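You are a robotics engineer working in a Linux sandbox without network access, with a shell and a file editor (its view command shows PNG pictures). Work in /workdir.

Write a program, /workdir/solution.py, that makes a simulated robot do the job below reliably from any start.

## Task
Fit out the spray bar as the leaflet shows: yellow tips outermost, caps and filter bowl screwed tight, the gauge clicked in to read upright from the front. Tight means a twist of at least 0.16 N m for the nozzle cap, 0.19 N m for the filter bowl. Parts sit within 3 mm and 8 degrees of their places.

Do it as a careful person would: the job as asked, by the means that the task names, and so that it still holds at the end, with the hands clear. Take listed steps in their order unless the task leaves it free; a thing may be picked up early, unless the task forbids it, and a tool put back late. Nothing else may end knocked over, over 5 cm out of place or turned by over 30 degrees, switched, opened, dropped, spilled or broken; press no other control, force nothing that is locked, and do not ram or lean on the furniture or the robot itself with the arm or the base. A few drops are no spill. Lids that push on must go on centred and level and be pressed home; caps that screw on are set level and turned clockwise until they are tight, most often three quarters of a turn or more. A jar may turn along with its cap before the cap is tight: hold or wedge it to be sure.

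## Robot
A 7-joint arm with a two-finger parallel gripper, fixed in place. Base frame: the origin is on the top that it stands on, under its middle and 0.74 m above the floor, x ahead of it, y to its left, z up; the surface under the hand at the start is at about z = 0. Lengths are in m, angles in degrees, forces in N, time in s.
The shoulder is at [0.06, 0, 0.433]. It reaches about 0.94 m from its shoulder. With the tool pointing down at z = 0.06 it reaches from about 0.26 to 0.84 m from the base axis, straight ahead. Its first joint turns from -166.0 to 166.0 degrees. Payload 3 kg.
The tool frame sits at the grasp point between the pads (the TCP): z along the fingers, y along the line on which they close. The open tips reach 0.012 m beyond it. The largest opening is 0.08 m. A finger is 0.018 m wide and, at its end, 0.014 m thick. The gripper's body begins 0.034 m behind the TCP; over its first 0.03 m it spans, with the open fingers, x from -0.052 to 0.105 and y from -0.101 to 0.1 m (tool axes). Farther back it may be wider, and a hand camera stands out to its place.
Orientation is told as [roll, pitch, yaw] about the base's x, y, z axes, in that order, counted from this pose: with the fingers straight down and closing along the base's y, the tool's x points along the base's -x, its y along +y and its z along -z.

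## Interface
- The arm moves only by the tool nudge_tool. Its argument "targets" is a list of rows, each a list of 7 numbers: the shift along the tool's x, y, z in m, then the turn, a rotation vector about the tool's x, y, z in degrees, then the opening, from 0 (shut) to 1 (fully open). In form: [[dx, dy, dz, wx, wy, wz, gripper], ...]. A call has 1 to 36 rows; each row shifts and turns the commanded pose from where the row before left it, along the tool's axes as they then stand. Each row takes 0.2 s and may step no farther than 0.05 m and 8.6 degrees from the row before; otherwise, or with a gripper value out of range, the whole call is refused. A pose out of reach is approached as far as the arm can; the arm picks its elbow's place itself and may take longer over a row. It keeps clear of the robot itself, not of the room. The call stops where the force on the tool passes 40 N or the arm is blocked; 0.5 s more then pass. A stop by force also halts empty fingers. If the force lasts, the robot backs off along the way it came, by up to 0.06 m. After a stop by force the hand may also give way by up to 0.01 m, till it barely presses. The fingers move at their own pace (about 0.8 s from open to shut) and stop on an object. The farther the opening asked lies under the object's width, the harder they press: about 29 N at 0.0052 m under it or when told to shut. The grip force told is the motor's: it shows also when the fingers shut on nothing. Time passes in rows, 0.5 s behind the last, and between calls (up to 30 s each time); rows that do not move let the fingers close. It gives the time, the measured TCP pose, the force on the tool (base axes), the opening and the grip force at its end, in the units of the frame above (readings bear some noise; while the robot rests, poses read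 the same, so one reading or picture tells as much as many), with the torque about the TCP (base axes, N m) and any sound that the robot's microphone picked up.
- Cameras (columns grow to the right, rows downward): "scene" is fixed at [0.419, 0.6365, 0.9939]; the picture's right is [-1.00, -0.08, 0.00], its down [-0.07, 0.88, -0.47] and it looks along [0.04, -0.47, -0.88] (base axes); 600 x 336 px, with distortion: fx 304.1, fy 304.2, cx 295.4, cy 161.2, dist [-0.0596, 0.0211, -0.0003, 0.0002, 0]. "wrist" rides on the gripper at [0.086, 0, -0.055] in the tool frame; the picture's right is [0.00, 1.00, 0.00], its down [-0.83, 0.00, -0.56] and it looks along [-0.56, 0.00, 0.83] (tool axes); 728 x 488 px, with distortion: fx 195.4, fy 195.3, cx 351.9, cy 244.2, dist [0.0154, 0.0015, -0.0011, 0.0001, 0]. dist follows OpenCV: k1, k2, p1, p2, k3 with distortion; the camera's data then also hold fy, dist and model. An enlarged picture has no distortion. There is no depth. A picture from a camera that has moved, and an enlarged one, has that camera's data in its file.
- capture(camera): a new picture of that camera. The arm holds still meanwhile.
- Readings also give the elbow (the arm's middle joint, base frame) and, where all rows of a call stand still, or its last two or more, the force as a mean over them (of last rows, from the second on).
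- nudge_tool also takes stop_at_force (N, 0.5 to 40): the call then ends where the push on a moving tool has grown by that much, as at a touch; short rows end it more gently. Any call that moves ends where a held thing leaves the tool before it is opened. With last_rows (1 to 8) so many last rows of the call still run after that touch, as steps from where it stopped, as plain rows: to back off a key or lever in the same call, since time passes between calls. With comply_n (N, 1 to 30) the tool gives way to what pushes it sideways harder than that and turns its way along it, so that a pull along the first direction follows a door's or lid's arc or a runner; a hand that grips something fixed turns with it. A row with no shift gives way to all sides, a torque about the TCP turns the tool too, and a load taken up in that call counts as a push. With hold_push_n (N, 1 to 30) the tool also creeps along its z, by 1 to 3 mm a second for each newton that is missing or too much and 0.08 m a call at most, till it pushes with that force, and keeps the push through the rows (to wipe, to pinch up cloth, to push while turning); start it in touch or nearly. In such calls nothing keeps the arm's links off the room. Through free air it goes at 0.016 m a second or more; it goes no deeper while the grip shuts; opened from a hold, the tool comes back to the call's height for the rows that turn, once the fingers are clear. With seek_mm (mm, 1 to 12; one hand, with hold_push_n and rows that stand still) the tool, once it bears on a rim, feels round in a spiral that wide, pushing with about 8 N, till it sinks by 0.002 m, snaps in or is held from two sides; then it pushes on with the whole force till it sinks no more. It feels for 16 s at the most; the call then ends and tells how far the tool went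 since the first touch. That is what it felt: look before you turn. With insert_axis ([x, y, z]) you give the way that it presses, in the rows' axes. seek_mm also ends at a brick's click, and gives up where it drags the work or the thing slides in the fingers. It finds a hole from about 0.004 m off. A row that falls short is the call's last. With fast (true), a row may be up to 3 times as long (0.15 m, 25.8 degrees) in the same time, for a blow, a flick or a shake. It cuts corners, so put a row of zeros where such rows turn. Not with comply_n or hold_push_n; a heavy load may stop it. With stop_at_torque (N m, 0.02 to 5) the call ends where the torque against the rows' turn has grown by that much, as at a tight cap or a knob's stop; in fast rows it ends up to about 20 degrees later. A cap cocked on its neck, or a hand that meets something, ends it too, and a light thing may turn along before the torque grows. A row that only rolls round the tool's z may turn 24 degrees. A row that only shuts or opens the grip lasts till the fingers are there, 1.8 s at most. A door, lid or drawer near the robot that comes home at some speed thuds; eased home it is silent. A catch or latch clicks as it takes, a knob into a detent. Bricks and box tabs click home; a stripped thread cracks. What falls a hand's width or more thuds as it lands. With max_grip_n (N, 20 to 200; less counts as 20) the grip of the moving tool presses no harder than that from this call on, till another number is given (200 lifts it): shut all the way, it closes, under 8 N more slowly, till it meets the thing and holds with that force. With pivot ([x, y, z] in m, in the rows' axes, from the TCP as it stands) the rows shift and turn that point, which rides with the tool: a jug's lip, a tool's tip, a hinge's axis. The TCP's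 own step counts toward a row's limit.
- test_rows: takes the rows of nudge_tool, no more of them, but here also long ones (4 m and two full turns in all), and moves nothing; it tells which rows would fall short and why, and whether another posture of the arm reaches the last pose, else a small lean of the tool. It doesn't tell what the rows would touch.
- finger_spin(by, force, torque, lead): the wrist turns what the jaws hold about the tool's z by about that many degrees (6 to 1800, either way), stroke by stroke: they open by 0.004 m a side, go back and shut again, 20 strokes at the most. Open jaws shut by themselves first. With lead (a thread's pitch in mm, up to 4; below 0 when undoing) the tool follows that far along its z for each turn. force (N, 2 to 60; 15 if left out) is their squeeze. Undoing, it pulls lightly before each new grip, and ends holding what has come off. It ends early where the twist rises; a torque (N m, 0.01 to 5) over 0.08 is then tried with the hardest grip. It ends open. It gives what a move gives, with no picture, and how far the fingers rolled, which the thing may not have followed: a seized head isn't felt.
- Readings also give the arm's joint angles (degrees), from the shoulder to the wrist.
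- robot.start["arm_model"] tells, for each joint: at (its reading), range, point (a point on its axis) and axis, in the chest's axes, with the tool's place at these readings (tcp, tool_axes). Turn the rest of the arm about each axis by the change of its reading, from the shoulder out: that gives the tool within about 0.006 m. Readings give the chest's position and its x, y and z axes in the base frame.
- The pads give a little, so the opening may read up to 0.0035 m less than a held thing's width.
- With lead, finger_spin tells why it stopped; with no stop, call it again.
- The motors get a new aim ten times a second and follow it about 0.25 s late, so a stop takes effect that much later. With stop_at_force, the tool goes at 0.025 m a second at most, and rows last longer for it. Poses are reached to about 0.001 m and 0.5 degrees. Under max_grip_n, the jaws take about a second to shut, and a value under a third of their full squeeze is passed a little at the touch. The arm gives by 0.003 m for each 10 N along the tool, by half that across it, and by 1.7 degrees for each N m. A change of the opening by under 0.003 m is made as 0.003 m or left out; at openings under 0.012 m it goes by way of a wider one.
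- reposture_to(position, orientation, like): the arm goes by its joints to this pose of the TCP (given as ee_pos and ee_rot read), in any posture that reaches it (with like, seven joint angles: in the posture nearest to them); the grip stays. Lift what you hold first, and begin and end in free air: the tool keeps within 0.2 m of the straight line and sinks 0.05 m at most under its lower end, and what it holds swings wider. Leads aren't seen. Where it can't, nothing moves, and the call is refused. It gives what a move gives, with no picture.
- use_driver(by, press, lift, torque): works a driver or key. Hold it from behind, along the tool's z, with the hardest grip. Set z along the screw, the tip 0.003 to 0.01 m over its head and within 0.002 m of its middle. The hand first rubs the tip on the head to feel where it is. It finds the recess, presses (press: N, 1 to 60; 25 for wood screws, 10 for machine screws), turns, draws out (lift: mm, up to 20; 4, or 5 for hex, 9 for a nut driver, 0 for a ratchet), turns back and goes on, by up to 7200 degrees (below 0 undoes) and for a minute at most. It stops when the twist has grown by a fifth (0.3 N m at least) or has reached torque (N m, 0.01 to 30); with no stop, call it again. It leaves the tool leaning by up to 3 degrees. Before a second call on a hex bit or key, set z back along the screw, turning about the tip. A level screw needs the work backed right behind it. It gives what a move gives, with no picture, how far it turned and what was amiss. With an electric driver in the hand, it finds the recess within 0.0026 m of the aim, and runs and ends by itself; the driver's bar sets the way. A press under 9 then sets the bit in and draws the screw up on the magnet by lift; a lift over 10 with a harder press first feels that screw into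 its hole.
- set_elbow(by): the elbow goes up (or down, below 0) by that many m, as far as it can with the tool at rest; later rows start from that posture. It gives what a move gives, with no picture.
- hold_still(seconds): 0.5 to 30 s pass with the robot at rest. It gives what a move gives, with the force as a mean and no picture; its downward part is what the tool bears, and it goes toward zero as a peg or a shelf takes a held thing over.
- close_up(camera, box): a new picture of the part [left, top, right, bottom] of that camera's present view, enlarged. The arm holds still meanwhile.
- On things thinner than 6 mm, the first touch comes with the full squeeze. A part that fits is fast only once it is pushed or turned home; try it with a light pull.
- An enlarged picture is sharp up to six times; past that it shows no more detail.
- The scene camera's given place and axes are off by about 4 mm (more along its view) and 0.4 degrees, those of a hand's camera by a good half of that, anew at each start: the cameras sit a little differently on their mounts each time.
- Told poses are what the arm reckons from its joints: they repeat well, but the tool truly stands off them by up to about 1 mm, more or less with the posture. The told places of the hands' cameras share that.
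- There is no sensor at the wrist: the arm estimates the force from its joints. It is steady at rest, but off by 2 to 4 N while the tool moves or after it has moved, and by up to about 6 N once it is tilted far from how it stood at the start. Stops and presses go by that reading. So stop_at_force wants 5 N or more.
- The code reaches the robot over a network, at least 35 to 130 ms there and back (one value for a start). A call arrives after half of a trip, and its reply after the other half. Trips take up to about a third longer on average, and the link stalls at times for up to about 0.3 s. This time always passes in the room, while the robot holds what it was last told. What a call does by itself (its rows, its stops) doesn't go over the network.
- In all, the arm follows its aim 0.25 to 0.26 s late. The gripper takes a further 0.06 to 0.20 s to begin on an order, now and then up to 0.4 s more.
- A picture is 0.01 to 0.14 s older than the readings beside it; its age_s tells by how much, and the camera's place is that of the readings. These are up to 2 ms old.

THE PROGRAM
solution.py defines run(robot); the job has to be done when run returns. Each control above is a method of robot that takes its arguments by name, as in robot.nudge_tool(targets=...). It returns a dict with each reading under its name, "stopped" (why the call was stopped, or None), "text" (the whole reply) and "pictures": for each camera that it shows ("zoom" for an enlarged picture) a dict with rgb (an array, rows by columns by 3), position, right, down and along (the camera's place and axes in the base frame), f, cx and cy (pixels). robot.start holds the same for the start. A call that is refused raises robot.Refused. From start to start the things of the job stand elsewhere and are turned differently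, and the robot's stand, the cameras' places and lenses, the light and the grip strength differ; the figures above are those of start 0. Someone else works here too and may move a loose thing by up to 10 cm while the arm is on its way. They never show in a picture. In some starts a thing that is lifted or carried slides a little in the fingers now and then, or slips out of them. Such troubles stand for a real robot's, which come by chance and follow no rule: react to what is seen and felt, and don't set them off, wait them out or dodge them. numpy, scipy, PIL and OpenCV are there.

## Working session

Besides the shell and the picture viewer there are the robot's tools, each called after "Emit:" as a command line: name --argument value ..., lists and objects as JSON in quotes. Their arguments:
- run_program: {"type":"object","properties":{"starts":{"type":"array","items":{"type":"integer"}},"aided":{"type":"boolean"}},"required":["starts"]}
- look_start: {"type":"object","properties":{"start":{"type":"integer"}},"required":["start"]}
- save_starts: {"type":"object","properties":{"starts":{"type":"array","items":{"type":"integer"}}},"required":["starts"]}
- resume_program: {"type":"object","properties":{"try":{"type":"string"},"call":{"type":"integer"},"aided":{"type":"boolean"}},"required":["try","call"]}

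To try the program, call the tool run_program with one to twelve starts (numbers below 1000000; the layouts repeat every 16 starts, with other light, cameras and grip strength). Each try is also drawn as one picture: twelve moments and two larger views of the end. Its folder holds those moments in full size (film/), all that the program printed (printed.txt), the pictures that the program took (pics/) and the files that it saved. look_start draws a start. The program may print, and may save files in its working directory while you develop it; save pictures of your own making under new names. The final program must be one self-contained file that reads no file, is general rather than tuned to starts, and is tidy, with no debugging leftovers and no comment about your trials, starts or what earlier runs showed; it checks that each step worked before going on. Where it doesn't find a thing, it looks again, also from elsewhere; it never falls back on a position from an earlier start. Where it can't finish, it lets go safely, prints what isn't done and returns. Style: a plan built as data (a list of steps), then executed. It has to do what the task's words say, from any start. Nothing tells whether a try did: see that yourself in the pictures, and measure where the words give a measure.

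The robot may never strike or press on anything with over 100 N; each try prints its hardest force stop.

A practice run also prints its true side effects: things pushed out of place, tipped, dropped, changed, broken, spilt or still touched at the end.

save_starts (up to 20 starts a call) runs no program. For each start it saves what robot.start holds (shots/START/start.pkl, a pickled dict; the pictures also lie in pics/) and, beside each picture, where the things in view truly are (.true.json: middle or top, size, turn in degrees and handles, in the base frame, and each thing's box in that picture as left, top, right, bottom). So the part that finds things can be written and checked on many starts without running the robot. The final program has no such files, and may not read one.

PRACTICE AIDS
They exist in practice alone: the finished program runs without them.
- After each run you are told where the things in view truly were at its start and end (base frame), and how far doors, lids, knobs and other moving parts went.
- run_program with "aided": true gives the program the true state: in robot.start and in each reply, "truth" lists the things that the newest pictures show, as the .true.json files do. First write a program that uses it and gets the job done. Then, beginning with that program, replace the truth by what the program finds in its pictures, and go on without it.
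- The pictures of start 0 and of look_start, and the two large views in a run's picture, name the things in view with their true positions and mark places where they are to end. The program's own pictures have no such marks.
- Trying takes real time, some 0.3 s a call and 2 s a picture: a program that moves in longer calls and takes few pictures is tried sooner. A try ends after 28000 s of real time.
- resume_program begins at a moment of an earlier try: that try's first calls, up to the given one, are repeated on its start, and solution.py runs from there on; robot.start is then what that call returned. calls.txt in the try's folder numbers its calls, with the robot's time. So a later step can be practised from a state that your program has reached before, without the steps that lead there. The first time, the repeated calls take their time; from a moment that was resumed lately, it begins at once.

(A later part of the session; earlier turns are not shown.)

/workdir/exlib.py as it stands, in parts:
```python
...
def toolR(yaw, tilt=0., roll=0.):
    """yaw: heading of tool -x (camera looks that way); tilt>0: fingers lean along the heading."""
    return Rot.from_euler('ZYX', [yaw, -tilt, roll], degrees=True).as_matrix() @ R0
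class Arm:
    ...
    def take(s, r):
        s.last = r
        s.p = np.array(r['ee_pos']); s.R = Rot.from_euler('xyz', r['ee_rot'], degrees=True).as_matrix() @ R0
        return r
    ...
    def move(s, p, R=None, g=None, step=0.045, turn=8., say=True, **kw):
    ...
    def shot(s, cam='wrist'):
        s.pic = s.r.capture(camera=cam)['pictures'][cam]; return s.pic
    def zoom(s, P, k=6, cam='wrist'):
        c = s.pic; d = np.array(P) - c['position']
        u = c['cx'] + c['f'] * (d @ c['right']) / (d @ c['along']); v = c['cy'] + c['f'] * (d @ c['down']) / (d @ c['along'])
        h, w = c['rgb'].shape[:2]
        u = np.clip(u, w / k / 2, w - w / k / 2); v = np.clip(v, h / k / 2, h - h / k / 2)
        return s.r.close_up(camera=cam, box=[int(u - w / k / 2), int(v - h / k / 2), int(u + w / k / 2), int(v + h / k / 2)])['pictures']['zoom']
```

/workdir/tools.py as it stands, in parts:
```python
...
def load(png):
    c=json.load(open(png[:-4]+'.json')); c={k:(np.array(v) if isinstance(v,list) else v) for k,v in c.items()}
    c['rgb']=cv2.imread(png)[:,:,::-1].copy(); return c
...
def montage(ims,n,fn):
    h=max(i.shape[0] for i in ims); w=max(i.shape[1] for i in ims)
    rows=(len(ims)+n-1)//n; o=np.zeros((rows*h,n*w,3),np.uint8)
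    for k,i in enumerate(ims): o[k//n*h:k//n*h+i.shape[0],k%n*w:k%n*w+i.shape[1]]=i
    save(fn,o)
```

View /workdir/v/a.png

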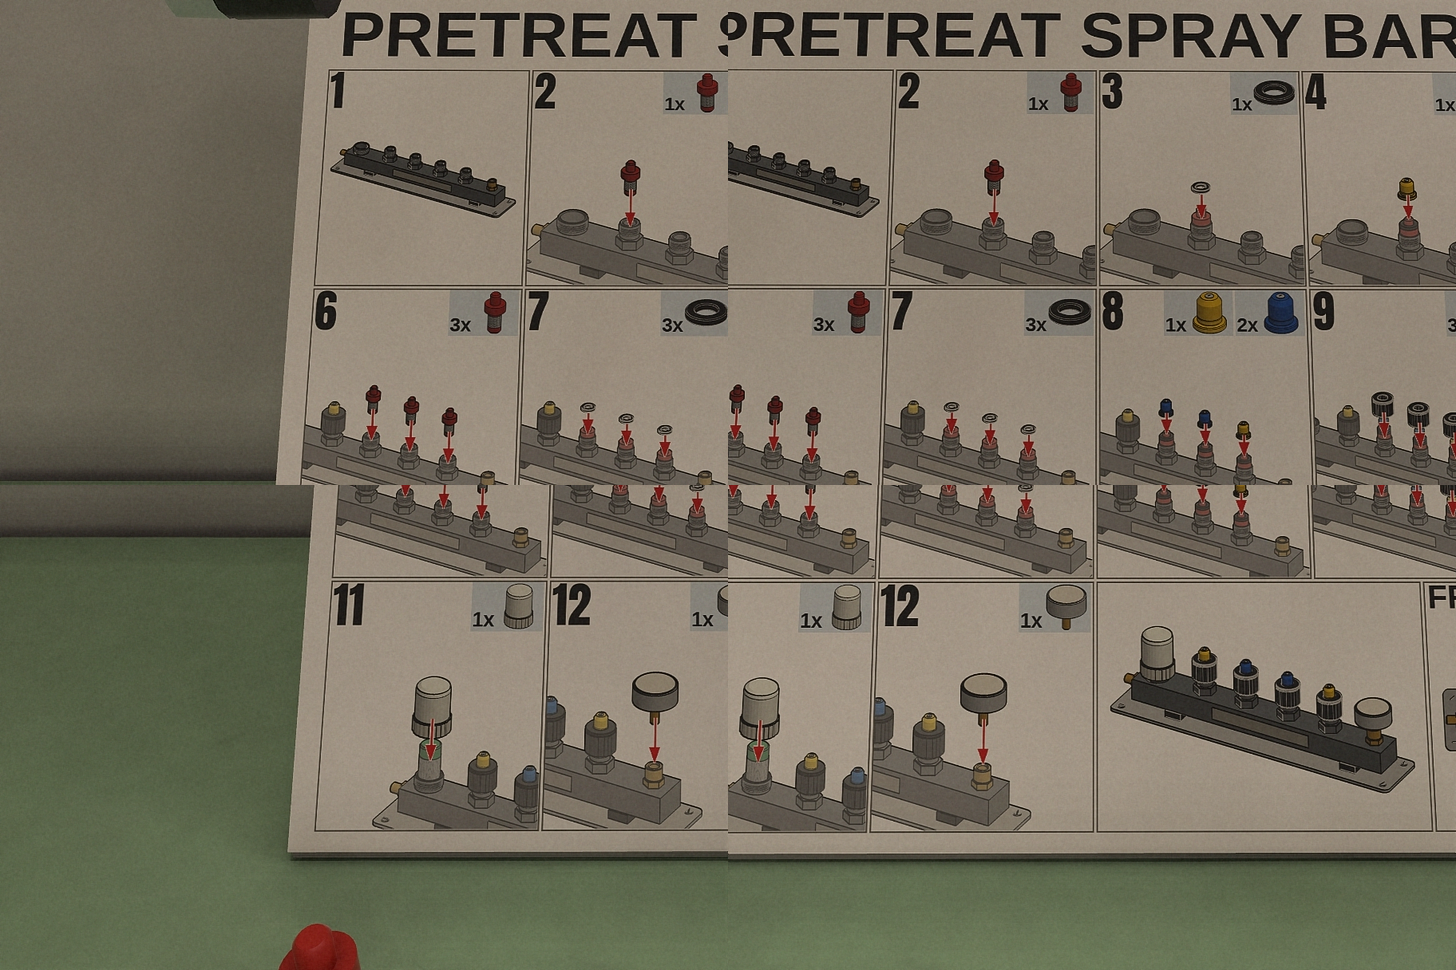

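View /workdir/v/b.png

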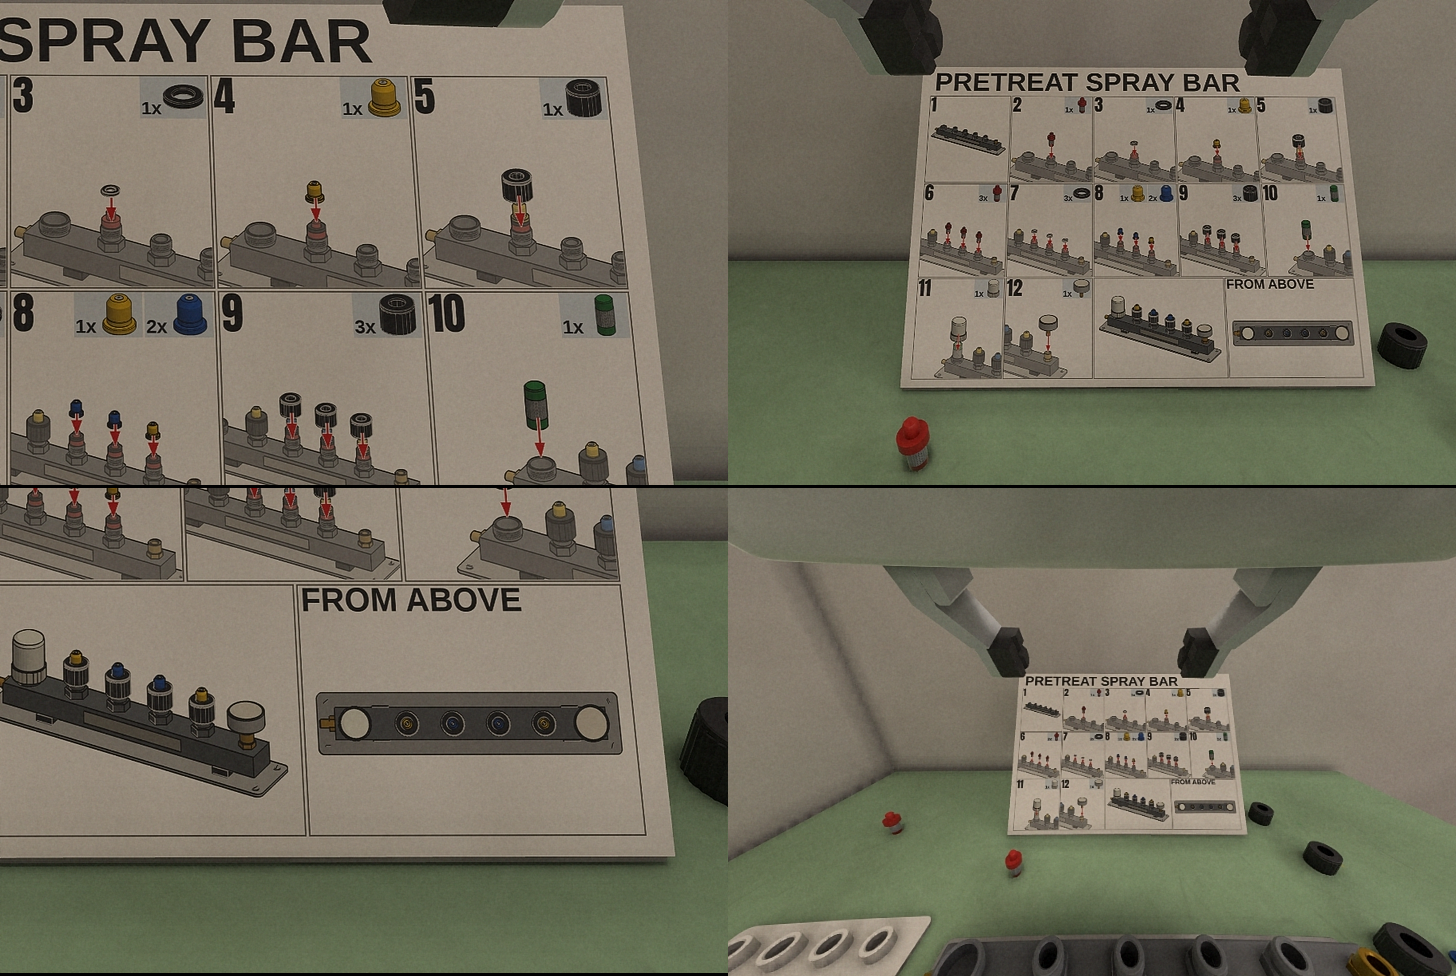

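View /workdir/v/c.png

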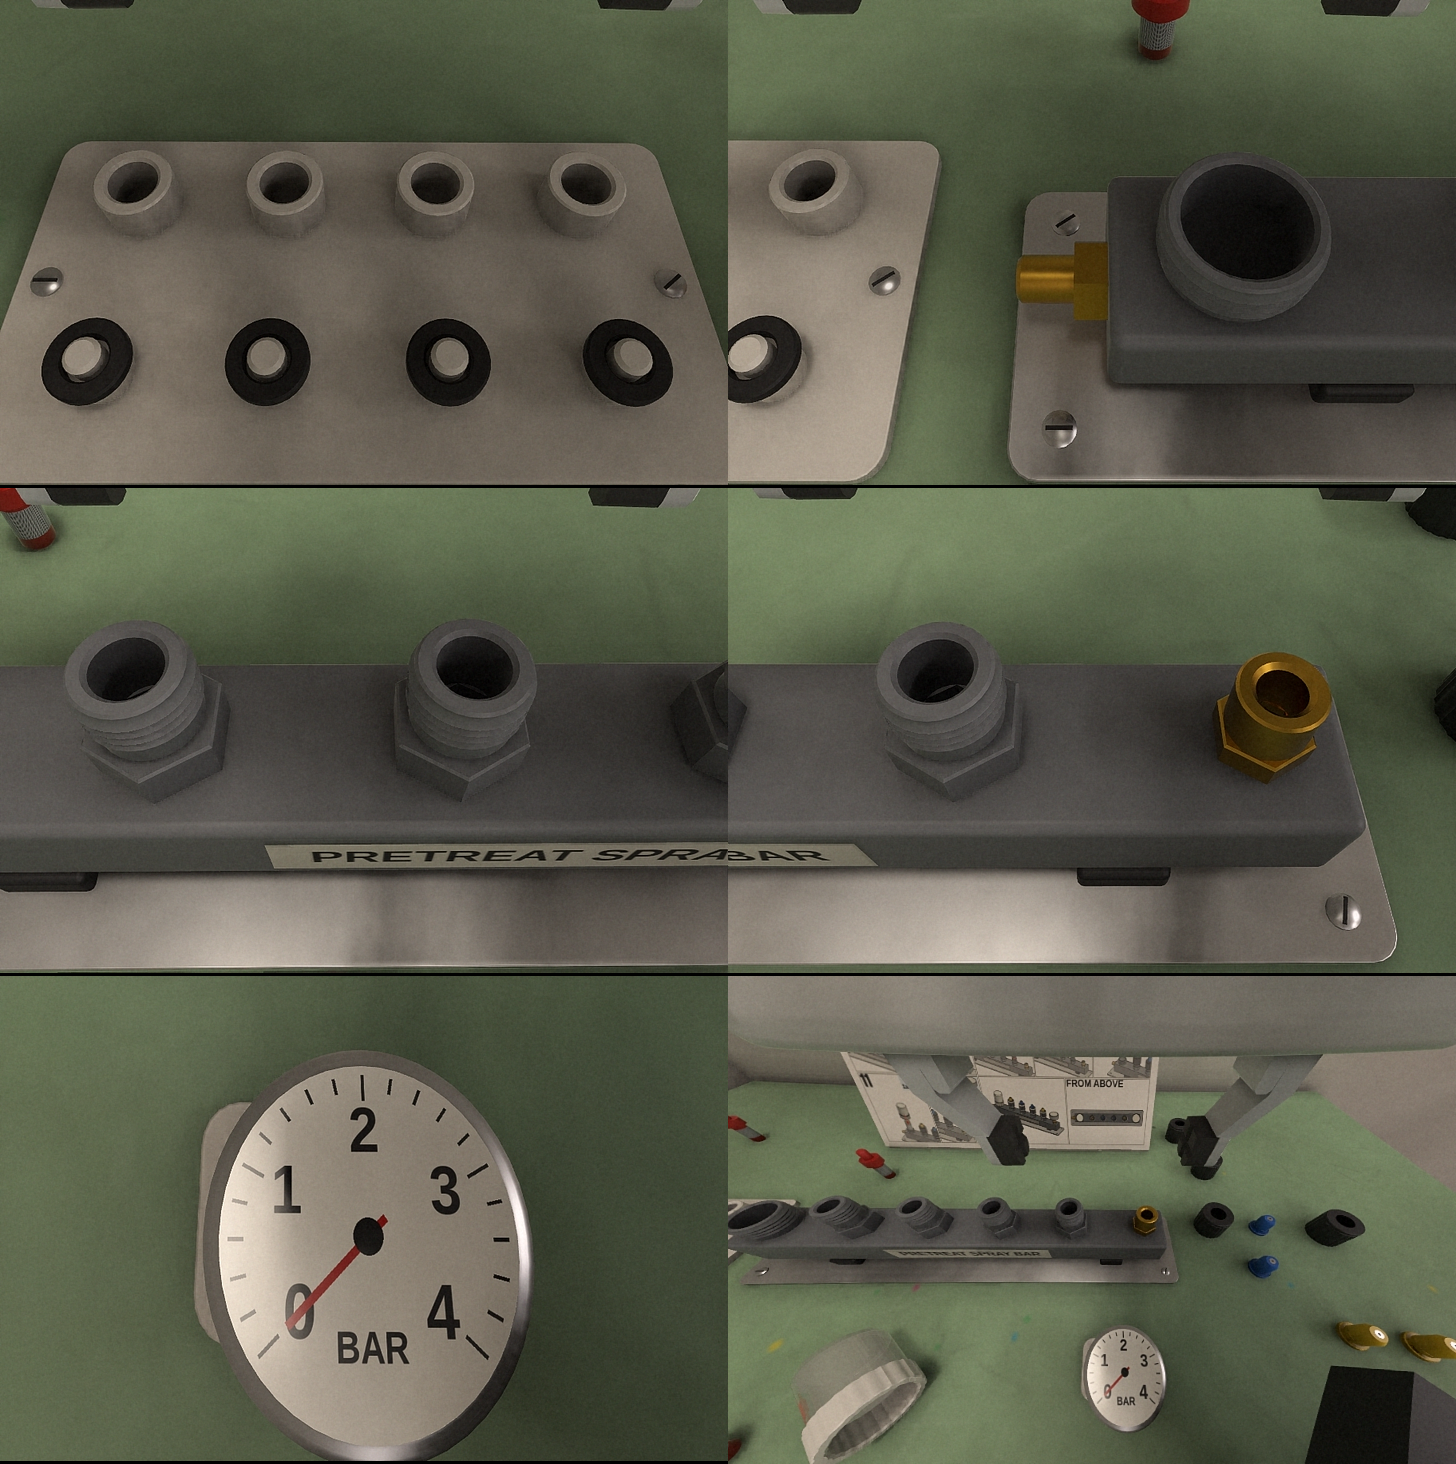

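```bash
cd /workdir
cat > ex2.py <<'EOF'
def run(robot):
    a = Arm(robot)
    P = np.array([0.42, -0.17, 0.30])
    a.move(P, toolR(60))
    for i in range(3):
        r = robot.nudge_tool(targets=[[0, 0, 0, 0, 0, 0, 1]]); print('zero', r['ee_pos'], r['ee_rot'], r['time']); a.take(r)
    for d in ([.0002, 0, 0], [.0002, 0, 0], [.0002, 0, 0], [-.0002, 0, 0], [-.0002, 0, 0], [0, .0005, 0], [0, .0005, 0], [0, -.0005, 0], [0, -.0005, 0], [0, 0, .0005], [0, 0, -.0005], [.002, 0, 0], [-.002, 0, 0], [0, 0, .03], [0, 0, -.03]):
        p0, R = a.p, a.R
        r = a.take(robot.nudge_tool(targets=[[*d, 0, 0, 0, 1]])); print('small', d, (R.T @ (a.p - p0) * 1e3).round(2), r['ee_rot'], r['ft_force'], r['time'])
    r = robot.hold_still(seconds=1); print(r['text'])
    for yaw, tilt, g in ((59, 0, 1), (-31, 0, 1), (-121, 0, 1), (-121, 0, 0.25), (-121, 60, 0.25), (-121, 0, 0.25), (-31, 0, 0.25)):
        a.move(P, toolR(yaw, tilt), g)
        a.move(P, toolR(yaw, tilt), g)
        a.shot('scene')
        a.zoom(P - a.R[:, 2] * 0.09, 1.3, 'scene')
        a.zoom(P - a.R[:, 2] * 0.02, 4, 'scene')
EOF
cat exlib.py ex2.py > solution.py
```

```text
(no output)
```

Emit:
run_program --starts '[7]' --aided true

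```text
start 7: the program ran to its end; ended at 42 s after 55 calls; force stops 0; side effects: none; picture: runs/005_start7/film.png
truly, at the start (base frame, m): nozzle strainer middle [0.282, 0.757, 0.022], turned 68.0 degrees; nozzle seal middle [0.284, 0.687, 0.017], turned -90.0 degrees; yellow spray tip middle [0.171, 0.033, 0.011], turned -118.0 degrees; nozzle strainer middle [0.224, 0.543, 0.022], turned -135.0 degrees; nozzle seal middle [0.284, 0.642, 0.017], turned -90.0 degrees; blue spray tip middle [0.192, -0.175, 0.011], turned -81.0 degrees; nozzle strainer middle [0.092, 0.506, 0.022], turned 153.0 degrees; nozzle seal middle [0.284, 0.597, 0.017], turned -90.0 degrees; blue spray tip middle [0.282, 0.05, 0.011], turned -71.0 degrees; nozzle strainer middle [0.198, 0.251, 0.022], turned -19.0 degrees; nozzle seal middle [0.284, 0.552, 0.017], turned -90.0 degrees; yellow spray tip middle [0.28, 0.0, 0.011], turned -76.0 degrees; filter element middle [0.396, 0.284, 0.028], turned 153.0 degrees; nozzle cap middle [0.336, 0.036, 0.014], turned -115.0 degrees; nozzle cap middle [0.315, -0.055, 0.014], turned -88.0 degrees; nozzle cap middle [0.46, 0.05, 0.014], turned -89.0 degrees
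truly, at the end (base frame, m): nozzle strainer middle [0.282, 0.757, 0.022], turned 68.0 degrees; yellow spray tip middle [0.171, 0.033, 0.011], turned -118.0 degrees; nozzle strainer middle [0.224, 0.543, 0.022], turned -135.0 degrees; blue spray tip middle [0.192, -0.175, 0.011], turned -81.0 degrees; nozzle strainer middle [0.092, 0.506, 0.022], turned 153.0 degrees; blue spray tip middle [0.282, 0.05, 0.011], turned -71.0 degrees; nozzle strainer middle [0.198, 0.251, 0.022], turned -19.0 degrees; yellow spray tip middle [0.28, 0.0, 0.011], turned -76.0 degrees; filter element middle [0.396, 0.284, 0.028], turned 153.0 degrees; nozzle cap middle [0.336, 0.036, 0.014], turned -115.0 degrees; nozzle cap middle [0.315, -0.055, 0.014], turned -88.0 degrees; nozzle cap middle [0.46, 0.05, 0.014], turned -89.0 degrees; nozzle cap middle [0.487, -0.071, 0.014], turned -13.0 degrees; filter bowl middle [0.185, 0.368, 0.023], turned -150.0 degrees; pressure gauge middle [0.19, 0.125, 0.031], turned -90.0 degrees
r_gap: 0.0799
gripper_force: 0.1
joint angles: [27.4, -21.2, -55.7, 153.9, -26.7, 41.9, -65.7]
elbow: [0.0278, -0.0932, 0.7441]
chest position: [0.0, 0.0001, 0.4329]
chest axes: [[1.0, 0.0, 0.0], [0.0, 1.0, 0.0], [0.0, 0.0, 1.0]]
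move [ 0.42 -0.17  0.3 ] err mm [ 0.6  1.  -0.3] deg [-0.1 -0.2 -0. ] None [27.1, -21.3, -55.2, 154.1, -26.9, 41.5, -64.5] F [0.5, -1.1, -1.4] gap 0.0799 0.0 t 19.5
move [ 0.42 -0.17  0.3 ] err mm [-0.3 -0.6 -0.2] deg [-0.1 -0.2 -0. ] None [26.9, -21.4, -55.3, 154.1, -27.0, 41.6, -64.7] F [0.4, -2.0, -1.6] gap 0.0799 0.0 t 20.3
move [ 0.42 -0.17  0.3 ] err mm [ 0.1 -0.6  0.2] deg [ 0.2  0.3 -0.2] None [12.2, -16.2, -39.6, 154.4, -16.1, 39.6, 17.6] F [0.9, -1.3, -1.4] gap 0.0799 0.1 t 23.6
move [ 0.42 -0.17  0.3 ] err mm [0.  0.3 0.4] deg [ 0.  -0.1  0.4] None [12.1, -16.5, -39.4, 154.8, -16.5, 39.2, 17.4] F [1.0, -1.6, -1.0] gap 0.0799 0.0 t 24.4
move [ 0.42 -0.17  0.3 ] err mm [0.1 0.3 0.2] deg [-0.1  0.1 -0.3] None [-2.8, -14.1, -23.6, 155.0, -9.2, 38.3, 102.8] F [2.3, -1.7, -0.9] gap 0.0799 0.0 t 27.6
move [ 0.42 -0.17  0.3 ] err mm [0.1 0.4 0.2] deg [-0.1  0.1 -0. ] None [-2.7, -14.1, -23.6, 155.0, -9.2, 38.3, 102.6] F [2.2, -1.7, -0.9] gap 0.0799 0.0 t 28.4
move [ 0.42 -0.17  0.3 ] err mm [-0.2 -0.6  0. ] deg [-0.1  0.1  0.5] None [-2.8, -14.1, -23.7, 155.0, -9.3, 38.3, 102.0] F [1.4, -1.2, 0.5] gap 0.0204 0.1 t 30.1
move [ 0.42 -0.17  0.3 ] err mm [0.2 0.1 0. ] deg [ 0.3 -0.2 -0.1] None [-2.6, -14.1, -23.9, 155.0, -8.6, 38.2, 101.9] F [1.0, -0.8, -0.1] gap 0.0204 0.0 t 30.8
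move [ 0.42 -0.17  0.3 ] err mm [-0.5  0.3 -0.6] deg [-0.2  0.3  0. ] None [-99.1, -45.1, 96.5, 144.6, -12.4, 56.6, 118.6] F [-0.4, -1.9, -3.1] gap 0.0204 0.0 t 33.7
move [ 0.42 -0.17  0.3 ] err mm [ 0.7 -0.2  0.1] deg [-0.  -0.3 -0.3] None [-99.1, -46.1, 96.3, 144.5, -10.9, 56.4, 117.7] F [0.7, -1.6, -3.0] gap 0.0204 0.0 t 34.5
move [ 0.42 -0.17  0.3 ] err mm [-0.3  0.9 -0.1] deg [0.1 0.1 0.2] None [-77.6, -21.5, 55.5, 154.0, 26.9, 42.0, 75.9] F [0.8, -0.8, 0.4] gap 0.0204 0.0 t 37.0
move [ 0.42 -0.17  0.3 ] err mm [0.5 0.1 0.9] deg [0.1 0.1 0.2] None [-77.7, -21.5, 55.5, 153.8, 26.8, 42.1, 76.1] F [1.6, 1.0, 0.4] gap 0.0204 0.0 t 37.8
move [ 0.42 -0.17  0.3 ] err mm [ 0.6 -0.7 -1.2] deg [-0.2 -0.3 -0.2] None [-60.2, -15.7, 36.8, 154.9, 15.1, 38.4, -5.1] F [-0.2, 0.9, -1.5] gap 0.0204 0.1 t 41.1
move [ 0.42 -0.17  0.3 ] err mm [-0.5 -0.3 -0.3] deg [ 0.1  0.1 -0.4] None [-60.2, -15.9, 36.8, 154.7, 15.0, 39.2, -4.9] F [2.0, 0.0, 0.0] gap 0.0204 0.1 t 41.9
```

```bash
cd /workdir && head -20 runs/005_start7/printed.txt; python3 -c "
from tools import *
import glob
fs=sorted(glob.glob('runs/005_start7/pics/*zoom.png'))
ims=[load(f)['rgb'] for f in fs]
montage([ims[i] for i in (0,1,2,3,4,5,8,9)],2,'v/a.png')
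"
```

```text
move [ 0.42 -0.17  0.3 ] err mm [ 0.2  0.2 -0.8] deg [0.4 0.2 0.1] None [28.0, -21.5, -56.3, 153.8, -26.7, 42.1, -66.0] F [2.5, 1.2, 0.1] gap 0.0799 0.2 t 3.0
zero [0.4202, -0.1697, 0.2994] [0.2, 0.0, 59.9] 3.7
zero [0.4203, -0.1697, 0.2994] [0.2, 0.0, 59.9] 4.5
zero [0.4203, -0.1697, 0.2994] [0.2, 0.0, 59.9] 5.3
small [0.0002, 0, 0] [-0.   0.  -0.1] [0.2, 0.0, 59.9] [0.8, 1.0, -0.2] 6.1
small [0.0002, 0, 0] [0. 0. 0.] [0.2, 0.0, 59.9] [0.9, 0.9, -0.2] 6.9
small [0.0002, 0, 0] [ 0.  -0.   0.1] [0.2, 0.0, 59.9] [0.9, 1.0, -0.2] 7.7
small [-0.0002, 0, 0] [0. 0. 0.] [0.2, 0.0, 59.9] [0.8, 1.0, -0.1] 8.4
small [-0.0002, 0, 0] [0. 0. 0.] [0.2, 0.0, 59.9] [0.9, 0.9, -0.1] 9.2
small [0, 0.0005, 0] [-0.   0.  -0.1] [0.2, 0.0, 59.9] [0.8, 1.0, -0.2] 10.0
small [0, 0.0005, 0] [0.27 1.46 0.11] [0.2, 0.0, 59.9] [1.7, -0.9, -0.8] 10.8
small [0, -0.0005, 0] [ 0.05 -1.3  -0.  ] [0.2, 0.0, 59.9] [0.6, -1.2, -1.0] 11.6
small [0, -0.0005, 0] [0.05 0.09 0.1 ] [0.2, 0.0, 59.9] [0.7, -1.2, -0.9] 12.4
small [0, 0, 0.0005] [-0.14 -0.04  0.9 ] [0.2, 0.0, 59.9] [1.3, -0.5, -1.6] 13.2
small [0, 0, -0.0005] [ 0.04 -0.13 -0.5 ] [0.2, 0.0, 59.9] [1.2, 0.2, -1.3] 14.0
small [0.002, 0, 0] [ 2.06 -0.04  0.2 ] [0.2, 0.0, 59.9] [1.0, 0.2, -0.9] 14.8
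small [-0.002, 0, 0] [-2.02 -0.1  -0.1 ] [0.2, 0.0, 59.9] [2.1, 0.2, -0.4] 15.5
small [0, 0, 0.03] [ 0.07 -0.38 29.6 ] [0.2, 0.0, 59.8] [1.2, 0.5, 1.0] 16.3
small [0, 0, -0.03] [  0.34   0.49 -30.  ] [0.1, 0.0, 59.9] [1.4, -0.2, -2.1] 17.1
time: 18.7
```

View /workdir/v/a.png

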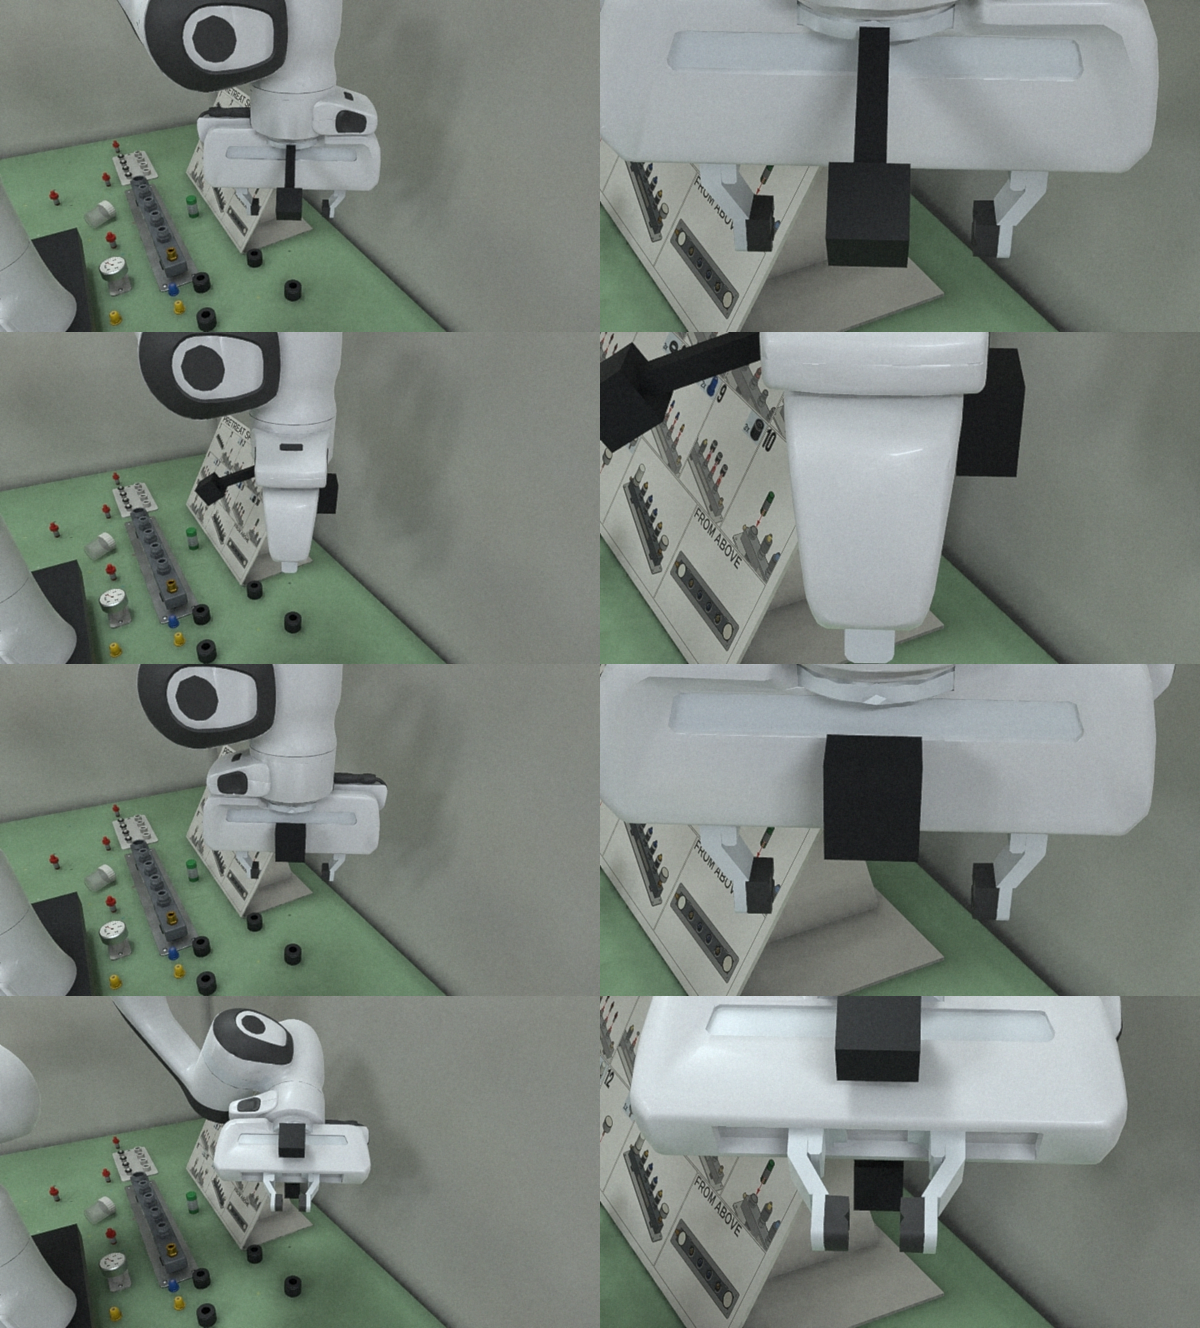

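```bash
cd /workdir && cat > ex3.py <<'EOF'
import pickle, time
def run(robot):
    a = Arm(robot); a.shot(); log = []
    c0 = a.pic; Rc = a.R.T @ np.array([c0['right'], c0['down'], c0['along']]).T; tc = a.R.T @ (c0['position'] - a.p)
    def zoom(P, k, name):
        robot.hold_still(seconds=0.5)
        C = a.R @ Rc
        a.pic = dict(c0, position=a.p + a.R @ tc, right=C[:, 0], down=C[:, 1], along=C[:, 2])
        p = a.zoom(P, k); r = a.take(robot.hold_still(seconds=0.5))
        log.append(dict(p, name=name, ee_pos=r['ee_pos'], ee_rot=r['ee_rot'], q=r['joint angles'], gap=r['finger_gap'], P=np.array(P)))
    H = lambda h: np.array([np.cos(np.radians(h)), np.sin(np.radians(h)), 0])
    def views(name, P, h, z, k=5):
        P = np.array(P); xy = P * [1, 1, 0]
        a.move([a.p[0], a.p[1], 0.2], say=False)
        a.move(xy + H(h) * .086 * 0.5 + [0, 0, .2], toolR(h), say=False)
        a.move(xy + H(h) * .086 * 0.5 + [0, 0, .1], say=False); zoom(P, k, name)
        a.move(xy - H(h) * .05 + [0, 0, .1], say=False)
        a.move(xy - H(h) * .05 + [0, 0, z], say=False); zoom(P, k, name)
    if robot.start['ee_pos'][0] < 0.44:
        o = np.array([0.639, 0.238, 0]); u = np.array([-.7071, -.7071, 0]); v = np.array([.7071, -.7071, 0]); z = np.array([0, 0, 1.])
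        B = lambda x, y, h: o + x * u + y * v + h * z
        a.move([0.45, 0.25, 0.2], toolR(30)); 
        zoom(a.p, 2.6, 'fingers'); zoom(a.p + a.R[:, 1] * .045, 6, 'fingers'); zoom(a.p - a.R[:, 1] * .045, 6, 'fingers')
        a.move(a.p, g=0.25); a.move(a.p); zoom(a.p, 6, 'fingers'); a.move(a.p, g=1)
        views('strainer', [0.388, 0.233, 0.022], -20, 0.035)
        views('element', [0.548, 0.387, 0.028], 30, 0.04, 4)
        a.move([a.p[0], a.p[1], 0.2], say=False)
        for x, y, h, zz in ((0.0, -0.04, -45, 0.045), (0.0, 0.07, -45, 0.10)):
            a.move(B(x, y, 0.15), toolR(h), say=False); a.move(B(x, y, zz), say=False); zoom(B(0.0225, 0.0, 0.017), 6, 'seal'); zoom(B(0, 0.02, 0.01), 2.5, 'tray')
        for h, dv, zz in ((-45, -0.02, 0.10), (-45, 0.08, 0.13), (45, 0.0, 0.11), (135, 0.0, 0.11), (135, -0.04, 0.2)):
            for name, x in (('neck', 0.157), ('port', 0.277), ('coupler', 0.51)):
                if h == 135 and name == 'coupler': continue
                a.move([a.p[0], a.p[1], 0.14], say=False)
                a.move(B(x, 0.02 + dv, 0.14), toolR(h), say=False); a.move(B(x, 0.02 + dv, zz)); zoom(B(x, 0.02, 0.06), 4, name)
        a.move(B(0.3, -0.1, 0.2), toolR(0), say=False)
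        for h in (10, -80):
            a.move(np.array([0.347, 0.087, 0.12]) + H(h) * 0.04, toolR(h), say=False); zoom([0.347, 0.087, 0.023], 3, 'bowl')
    else:
        a.move([0.4, -0.1, 0.3], say=False)
        zoom(a.p, 2.6, 'fingers')
        a.move([0.15, -0.33, 0.3], toolR(-70), say=False)
        views('tip', [-0.067, -0.384, 0.011], -100, 0.035, 6)
        views('cap', [0.178, -0.47, 0.014], -70, 0.045, 6)
        a.move([a.p[0], a.p[1], 0.2], say=False)
        a.move([0.42, -0.1, 0.2], toolR(-100), say=False)
        a.move([0.33, -0.08, 0.2], toolR(-115), say=False)
        a.move([0.30, -0.05, 0.12], say=False); zoom([0.226, -0.19, 0.031], 6, 'gauge')
        a.move([0.45, -0.1, 0.15], toolR(-20), say=False); a.move([0.45, -0.1, 0.1], say=False)
        rng = np.random.default_rng(0); mv = []
        for i in range(60):
            d = rng.normal(size=3) * [1, 1, i % 2]; d *= [0.0005, 0.001, 0.002, 0.005, 0.02][i // 12] / np.linalg.norm(d)
            r = robot.nudge_tool(targets=[[*map(float, d), 0, 0, 0, 1]]); mv.append((d, r['ee_pos'], r['ee_rot'], r['joint angles']))
        pickle.dump(mv, open('mv.pkl', 'wb'))
    pickle.dump(log, open('log.pkl', 'wb'))
EOF
cat exlib.py ex3.py > solution.py
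```

```text
(no output)
```

Emit:
run_program --starts '[0,1]' --aided true

```text
start 0: the program ran to its end; ended at 154 s after 143 calls; force stops 0; side effects: none; picture: runs/006_start0/film.png
truly, at the start (base frame, m): nozzle strainer middle [0.378, 0.166, 0.022], turned 48.0 degrees; nozzle seal middle [0.687, 0.286, 0.017], turned -135.0 degrees; nozzle strainer middle [0.605, 0.024, 0.022], turned 160.0 degrees; nozzle seal middle [0.655, 0.254, 0.017], turned -135.0 degrees; blue spray tip middle [0.196, -0.266, 0.011], turned 174.0 degrees; nozzle strainer middle [0.388, 0.233, 0.022], turned 172.0 degrees; nozzle seal middle [0.623, 0.222, 0.017], turned -135.0 degrees; blue spray tip middle [0.175, -0.215, 0.011], turned -165.0 degrees; nozzle strainer middle [0.829, 0.14, 0.022], turned 47.0 degrees; nozzle seal middle [0.591, 0.19, 0.017], turned -135.0 degrees; yellow spray tip middle [0.056, -0.241, 0.011], turned -132.0 degrees; filter element middle [0.548, 0.387, 0.028], turned -129.0 degrees; nozzle cap middle [0.24, -0.226, 0.014], turned -151.0 degrees; nozzle cap middle [0.14, -0.313, 0.014], turned -141.0 degrees; nozzle cap middle [0.372, -0.352, 0.014], turned -138.0 degrees; nozzle cap middle [0.294, -0.308, 0.014], turned 63.0 degrees
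truly, at the end (base frame, m): nozzle strainer middle [0.378, 0.166, 0.022], turned 48.0 degrees; yellow spray tip middle [0.095, -0.21, 0.011], turned -103.0 degrees; nozzle strainer middle [0.605, 0.024, 0.022], turned 160.0 degrees; blue spray tip middle [0.196, -0.266, 0.011], turned 174.0 degrees; nozzle strainer middle [0.388, 0.233, 0.022], turned 172.0 degrees; nozzle strainer middle [0.829, 0.14, 0.022], turned 47.0 degrees; yellow spray tip middle [0.056, -0.241, 0.011], turned -132.0 degrees; filter element middle [0.548, 0.387, 0.028], turned -129.0 degrees; nozzle cap middle [0.24, -0.226, 0.014], turned -151.0 degrees; nozzle cap middle [0.372, -0.352, 0.014], turned -138.0 degrees; nozzle cap middle [0.294, -0.308, 0.014], turned 63.0 degrees; filter bowl middle [0.347, 0.087, 0.023], turned 11.0 degrees; pressure gauge middle [0.223, -0.046, 0.031], turned -135.0 degrees; leaflet middle [0.597, -0.207, 0.133], turned -135.0 degrees
, 9.9] F [-0.5, 2.1, -0.8] gap 0.0195 0.0 t 11.0
move [0.4503 0.2495 0.2   ] err mm [0. 0. 0.] deg [0. 0. 0.] None [12.4, 12.6, 18.7, 144.3, -9.8, 24.3, 9.9] F [-0.4, 2.1, -0.8] gap 0.0195 0.1 t 11.8
move [0.4503 0.2495 0.2   ] err mm [ 0.   0.  -0.1] deg [-0.   0.1 -0. ] None [12.4, 12.6, 18.7, 144.2, -9.8, 24.3, 9.9] F [-0.5, 2.1, -0.8] gap 0.0801 0.0 t 15.7
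move [0.528 0.127 0.1  ] err mm [0.2 0.2 0.2] deg [0.  0.1 0.1] None [16.4, 30.5, -0.9, 136.6, 1.4, 13.0, 59.3] F [-1.1, 3.8, 0.4] gap 0.0801 0.1 t 59.9
move [0.4431 0.0421 0.1   ] err mm [-0.1  0.1  0.3] deg [-0.1  0.3  0. ] None [7.6, 23.8, -0.5, 154.2, 3.1, 2.3, 49.0] F [-0.5, 0.7, -0.5] gap 0.0801 0.1 t 65.1
move [ 0.2784 -0.1226  0.1   ] err mm [ 0.  -0.1 -0.1] deg [-0.   0.1 -0.1] None [-1.4, 28.1, -39.2, 169.3, -57.5, -20.9, 63.3] F [-0.2, 1.1, 1.2] gap 0.0801 0.2 t 71.8
move [0.5987 0.0563 0.13  ] err mm [ 0.3  0.6 -0.8] deg [-0.   0.1  0. ] None [-18.3, 33.8, 21.4, 125.7, -28.3, 25.0, 70.7] F [-3.8, 1.6, 1.5] gap 0.0801 0.1 t 80.4
move [ 0.5138 -0.0286  0.13  ] err mm [ 0.7  0.5 -0.2] deg [-0.1  0.1  0. ] None [-27.5, 24.9, 18.7, 142.3, -29.0, 16.2, 63.0] F [-2.1, 0.7, 0.6] gap 0.0801 0.0 t 85.7
move [ 0.3491 -0.1933  0.13  ] err mm [ 0.9 -0.6  0.2] deg [-0.1  0.1  0.5] None [-52.4, 16.0, 9.9, 160.5, -35.4, 4.6, 37.1] F [-1.7, 2.5, 1.8] gap 0.0801 0.0 t 91.8
move [0.5421 0.1128 0.11  ] err mm [-0.1 -0.1 -0.2] deg [ 0.1  0.1 -0.1] None [-26.8, 37.2, 33.3, 131.3, -51.6, 25.5, 4.8] F [-0.1, 1.9, 1.8] gap 0.0801 0.1 t 98.9
move [0.4573 0.028  0.11  ] err mm [0.9 0.6 0. ] deg [-0.1  0.2 -0.1] None [-36.3, 28.1, 28.3, 147.3, -60.0, 14.7, 3.5] F [-1.1, 1.7, 1.4] gap 0.0801 0.1 t 104.4
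move [ 0.2925 -0.1368  0.11  ] err mm [ 0.4 -0.7  0.2] deg [-0.1  0.1 -0.2] None [-59.1, 20.4, 8.7, 160.3, -97.4, 2.9, 1.5] F [1.1, 2.2, 0.6] gap 0.0801 0.1 t 110.4
move [0.5421 0.1128 0.11  ] err mm [-0.2 -0.2 -0.6] deg [ 0.1  0.1 -0. ] None [-37.0, 42.8, 43.0, 129.9, -62.2, 31.8, -79.4] F [-2.4, 2.2, 1.4] gap 0.0801 0.1 t 118.4
move [0.4573 0.028  0.11  ] err mm [ 0.  -0.2 -0.1] deg [-0.1  0.2 -0. ] None [-49.5, 33.1, 40.1, 145.9, -70.6, 22.1, -80.1] F [-1.5, 2.2, -0.5] gap 0.0801 0.3 t 124.5
move [0.5138 0.1411 0.2   ] err mm [ 0.9  0.9 -0.6] deg [0. 0. 0.] None [-47.9, 29.5, 60.1, 138.8, -47.7, 34.9, -84.9] F [-1.8, 0.9, -1.9] gap 0.0801 0.0 t 131.6
move [0.429  0.0563 0.2   ] err mm [ 0.6 -0.4 -0.4] deg [-0.3  0.1 -0.1] None [-78.3, 14.9, 78.2, 158.4, -40.2, 23.5, -97.7] F [-1.0, 1.5, 0.0] gap 0.0801 0.1 t 137.6

start 1: the program ran to its end; ended at 93 s after 97 calls; force stops 1, the hardest at 40 N; side effects: none; picture: runs/006_start1/film.png
truly, at the start (base frame, m): nozzle strainer middle [0.747, -0.488, 0.022], turned -161.0 degrees; nozzle seal middle [0.787, -0.284, 0.017], turned 180.0 degrees; yellow spray tip middle [0.146, -0.166, 0.011], turned -109.0 degrees; nozzle strainer middle [0.733, -0.197, 0.022], turned -104.0 degrees; nozzle seal middle [0.742, -0.284, 0.017], turned 180.0 degrees; blue spray tip middle [-0.067, -0.384, 0.011], turned -167.0 degrees; nozzle strainer middle [0.565, -0.183, 0.022], turned -172.0 degrees; nozzle seal middle [0.697, -0.284, 0.017], turned 180.0 degrees; blue spray tip middle [0.123, -0.223, 0.011], turned -152.0 degrees; nozzle strainer middle [0.321, -0.205, 0.022], turned 72.0 degrees; nozzle seal middle [0.652, -0.284, 0.017], turned 180.0 degrees; yellow spray tip middle [0.093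, -0.4, 0.011], turned 179.0 degrees; filter element middle [0.602, -0.348, 0.028], turned -172.0 degrees; nozzle cap middle [0.178, -0.47, 0.014], turned -168.0 degrees; nozzle cap middle [-0.008, -0.317, 0.014], turned 74.0 degrees; nozzle cap middle [0.105, -0.325, 0.014], turned -168.0 degrees
truly, at the end (base frame, m): nozzle strainer middle [0.747, -0.488, 0.022], turned -161.0 degrees; nozzle seal middle [0.787, -0.284, 0.017], turned 180.0 degrees; yellow spray tip middle [0.146, -0.166, 0.011], turned -109.0 degrees; nozzle strainer middle [0.733, -0.197, 0.022], turned -104.0 degrees; nozzle seal middle [0.742, -0.284, 0.017], turned 180.0 degrees; blue spray tip middle [-0.067, -0.384, 0.011], turned -167.0 degrees; nozzle strainer middle [0.565, -0.183, 0.022], turned -172.0 degrees; nozzle seal middle [0.697, -0.284, 0.017], turned 180.0 degrees; blue spray tip middle [0.123, -0.223, 0.011], turned -152.0 degrees; nozzle strainer middle [0.321, -0.205, 0.022], turned 72.0 degrees; nozzle seal middle [0.652, -0.284, 0.017], turned 180.0 degrees; yellow spray tip middle [0.093, -0.4, 0.011], turned 179.0 degrees; filter element middle [0.602, -0.348, 0.028], turned -172.0 degrees; nozzle cap middle [0.178, -0.47, 0.014], turned -168.0 degrees; nozzle cap middle [-0.008, -0.317, 0.014], turned 74.0 degrees; nozzle cap middle [0.105, -0.325, 0.014], turned -168.0 degrees
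```

```bash
cd /workdir && ls runs runs/*start1 | tail -30
```

```text
runs:
002_start1
003_start5
004_start0
005_start7
006_start0
006_start1

runs/002_start1:
pics

runs/006_start1:
calls.txt
film
film.png
log.pkl
mv.pkl
pics
printed.txt
solution.py
```

```bash
cd /workdir && cat runs/006_start1/printed.txt; cat runs/006_start1/calls.txt | head -42 | tail -34 | cut -c1-150; python3 -c "
from tools import *
L=pickle.load(open('runs/006_start0/log.pkl','rb'))+pickle.load(open('runs/006_start1/log.pkl','rb'))
print([(i,l['name']) for i,l in enumerate(L)])
sel=[l['rgb'][::-1,::-1] for l in L]
montage([sel[i] for i in (0,1,2,3)],2,'v/a.png')
montage([cv2.resize(sel[i],None,fx=.66,fy=.66,interpolation=cv2.INTER_AREA) for i in (4,5,6,7,8,10,25,26,29,30,31,32)],3,'v/b.png')
"
```

```text
9 10.3 s nudge_tool
10 11.4 s hold_still
11 11.5 s close_up
12 12.6 s hold_still
13 13.8 s nudge_tool
14 15.1 s nudge_tool
15 16.1 s hold_still
16 16.2 s close_up
17 17.4 s hold_still
18 18.9 s nudge_tool
19 21.6 s nudge_tool
20 23.6 s nudge_tool
21 24.7 s hold_still
22 24.8 s close_up
23 25.9 s hold_still
24 27.1 s nudge_tool
25 28.1 s nudge_tool
26 29.4 s hold_still
27 29.4 s close_up
28 30.5 s hold_still
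29 31.9 s nudge_tool
30 34.5 s nudge_tool
31 37.2 s nudge_tool
32 39.0 s nudge_tool
33 40.0 s hold_still
34 40.1 s close_up
35 41.2 s hold_still
36 44.2 s nudge_tool
37 45.2 s nudge_tool
38 46.0 s nudge_tool
39 46.8 s nudge_tool
40 47.6 s nudge_tool
41 48.4 s nudge_tool
42 49.1 s nudge_tool
[(0, 'fingers'), (1, 'fingers'), (2, 'fingers'), (3, 'fingers'), (4, 'strainer'), (5, 'strainer'), (6, 'element'), (7, 'element'), (8, 'seal'), (9, 'tray'), (10, 'seal'), (11, 'tray'), (12, 'neck'), (13, 'port'), (14, 'coupler'), (15, 'neck'), (16, 'port'), (17, 'coupler'), (18, 'neck'), (19, 'port'), (20, 'coupler'), (21, 'neck'), (22, 'port'), (23, 'neck'), (24, 'port'), (25, 'bowl'), (26, 'bowl'), (27, 'fingers'), (28, 'tip'), (29, 'tip'), (30, 'cap'), (31, 'cap'), (32, 'gauge')]
```

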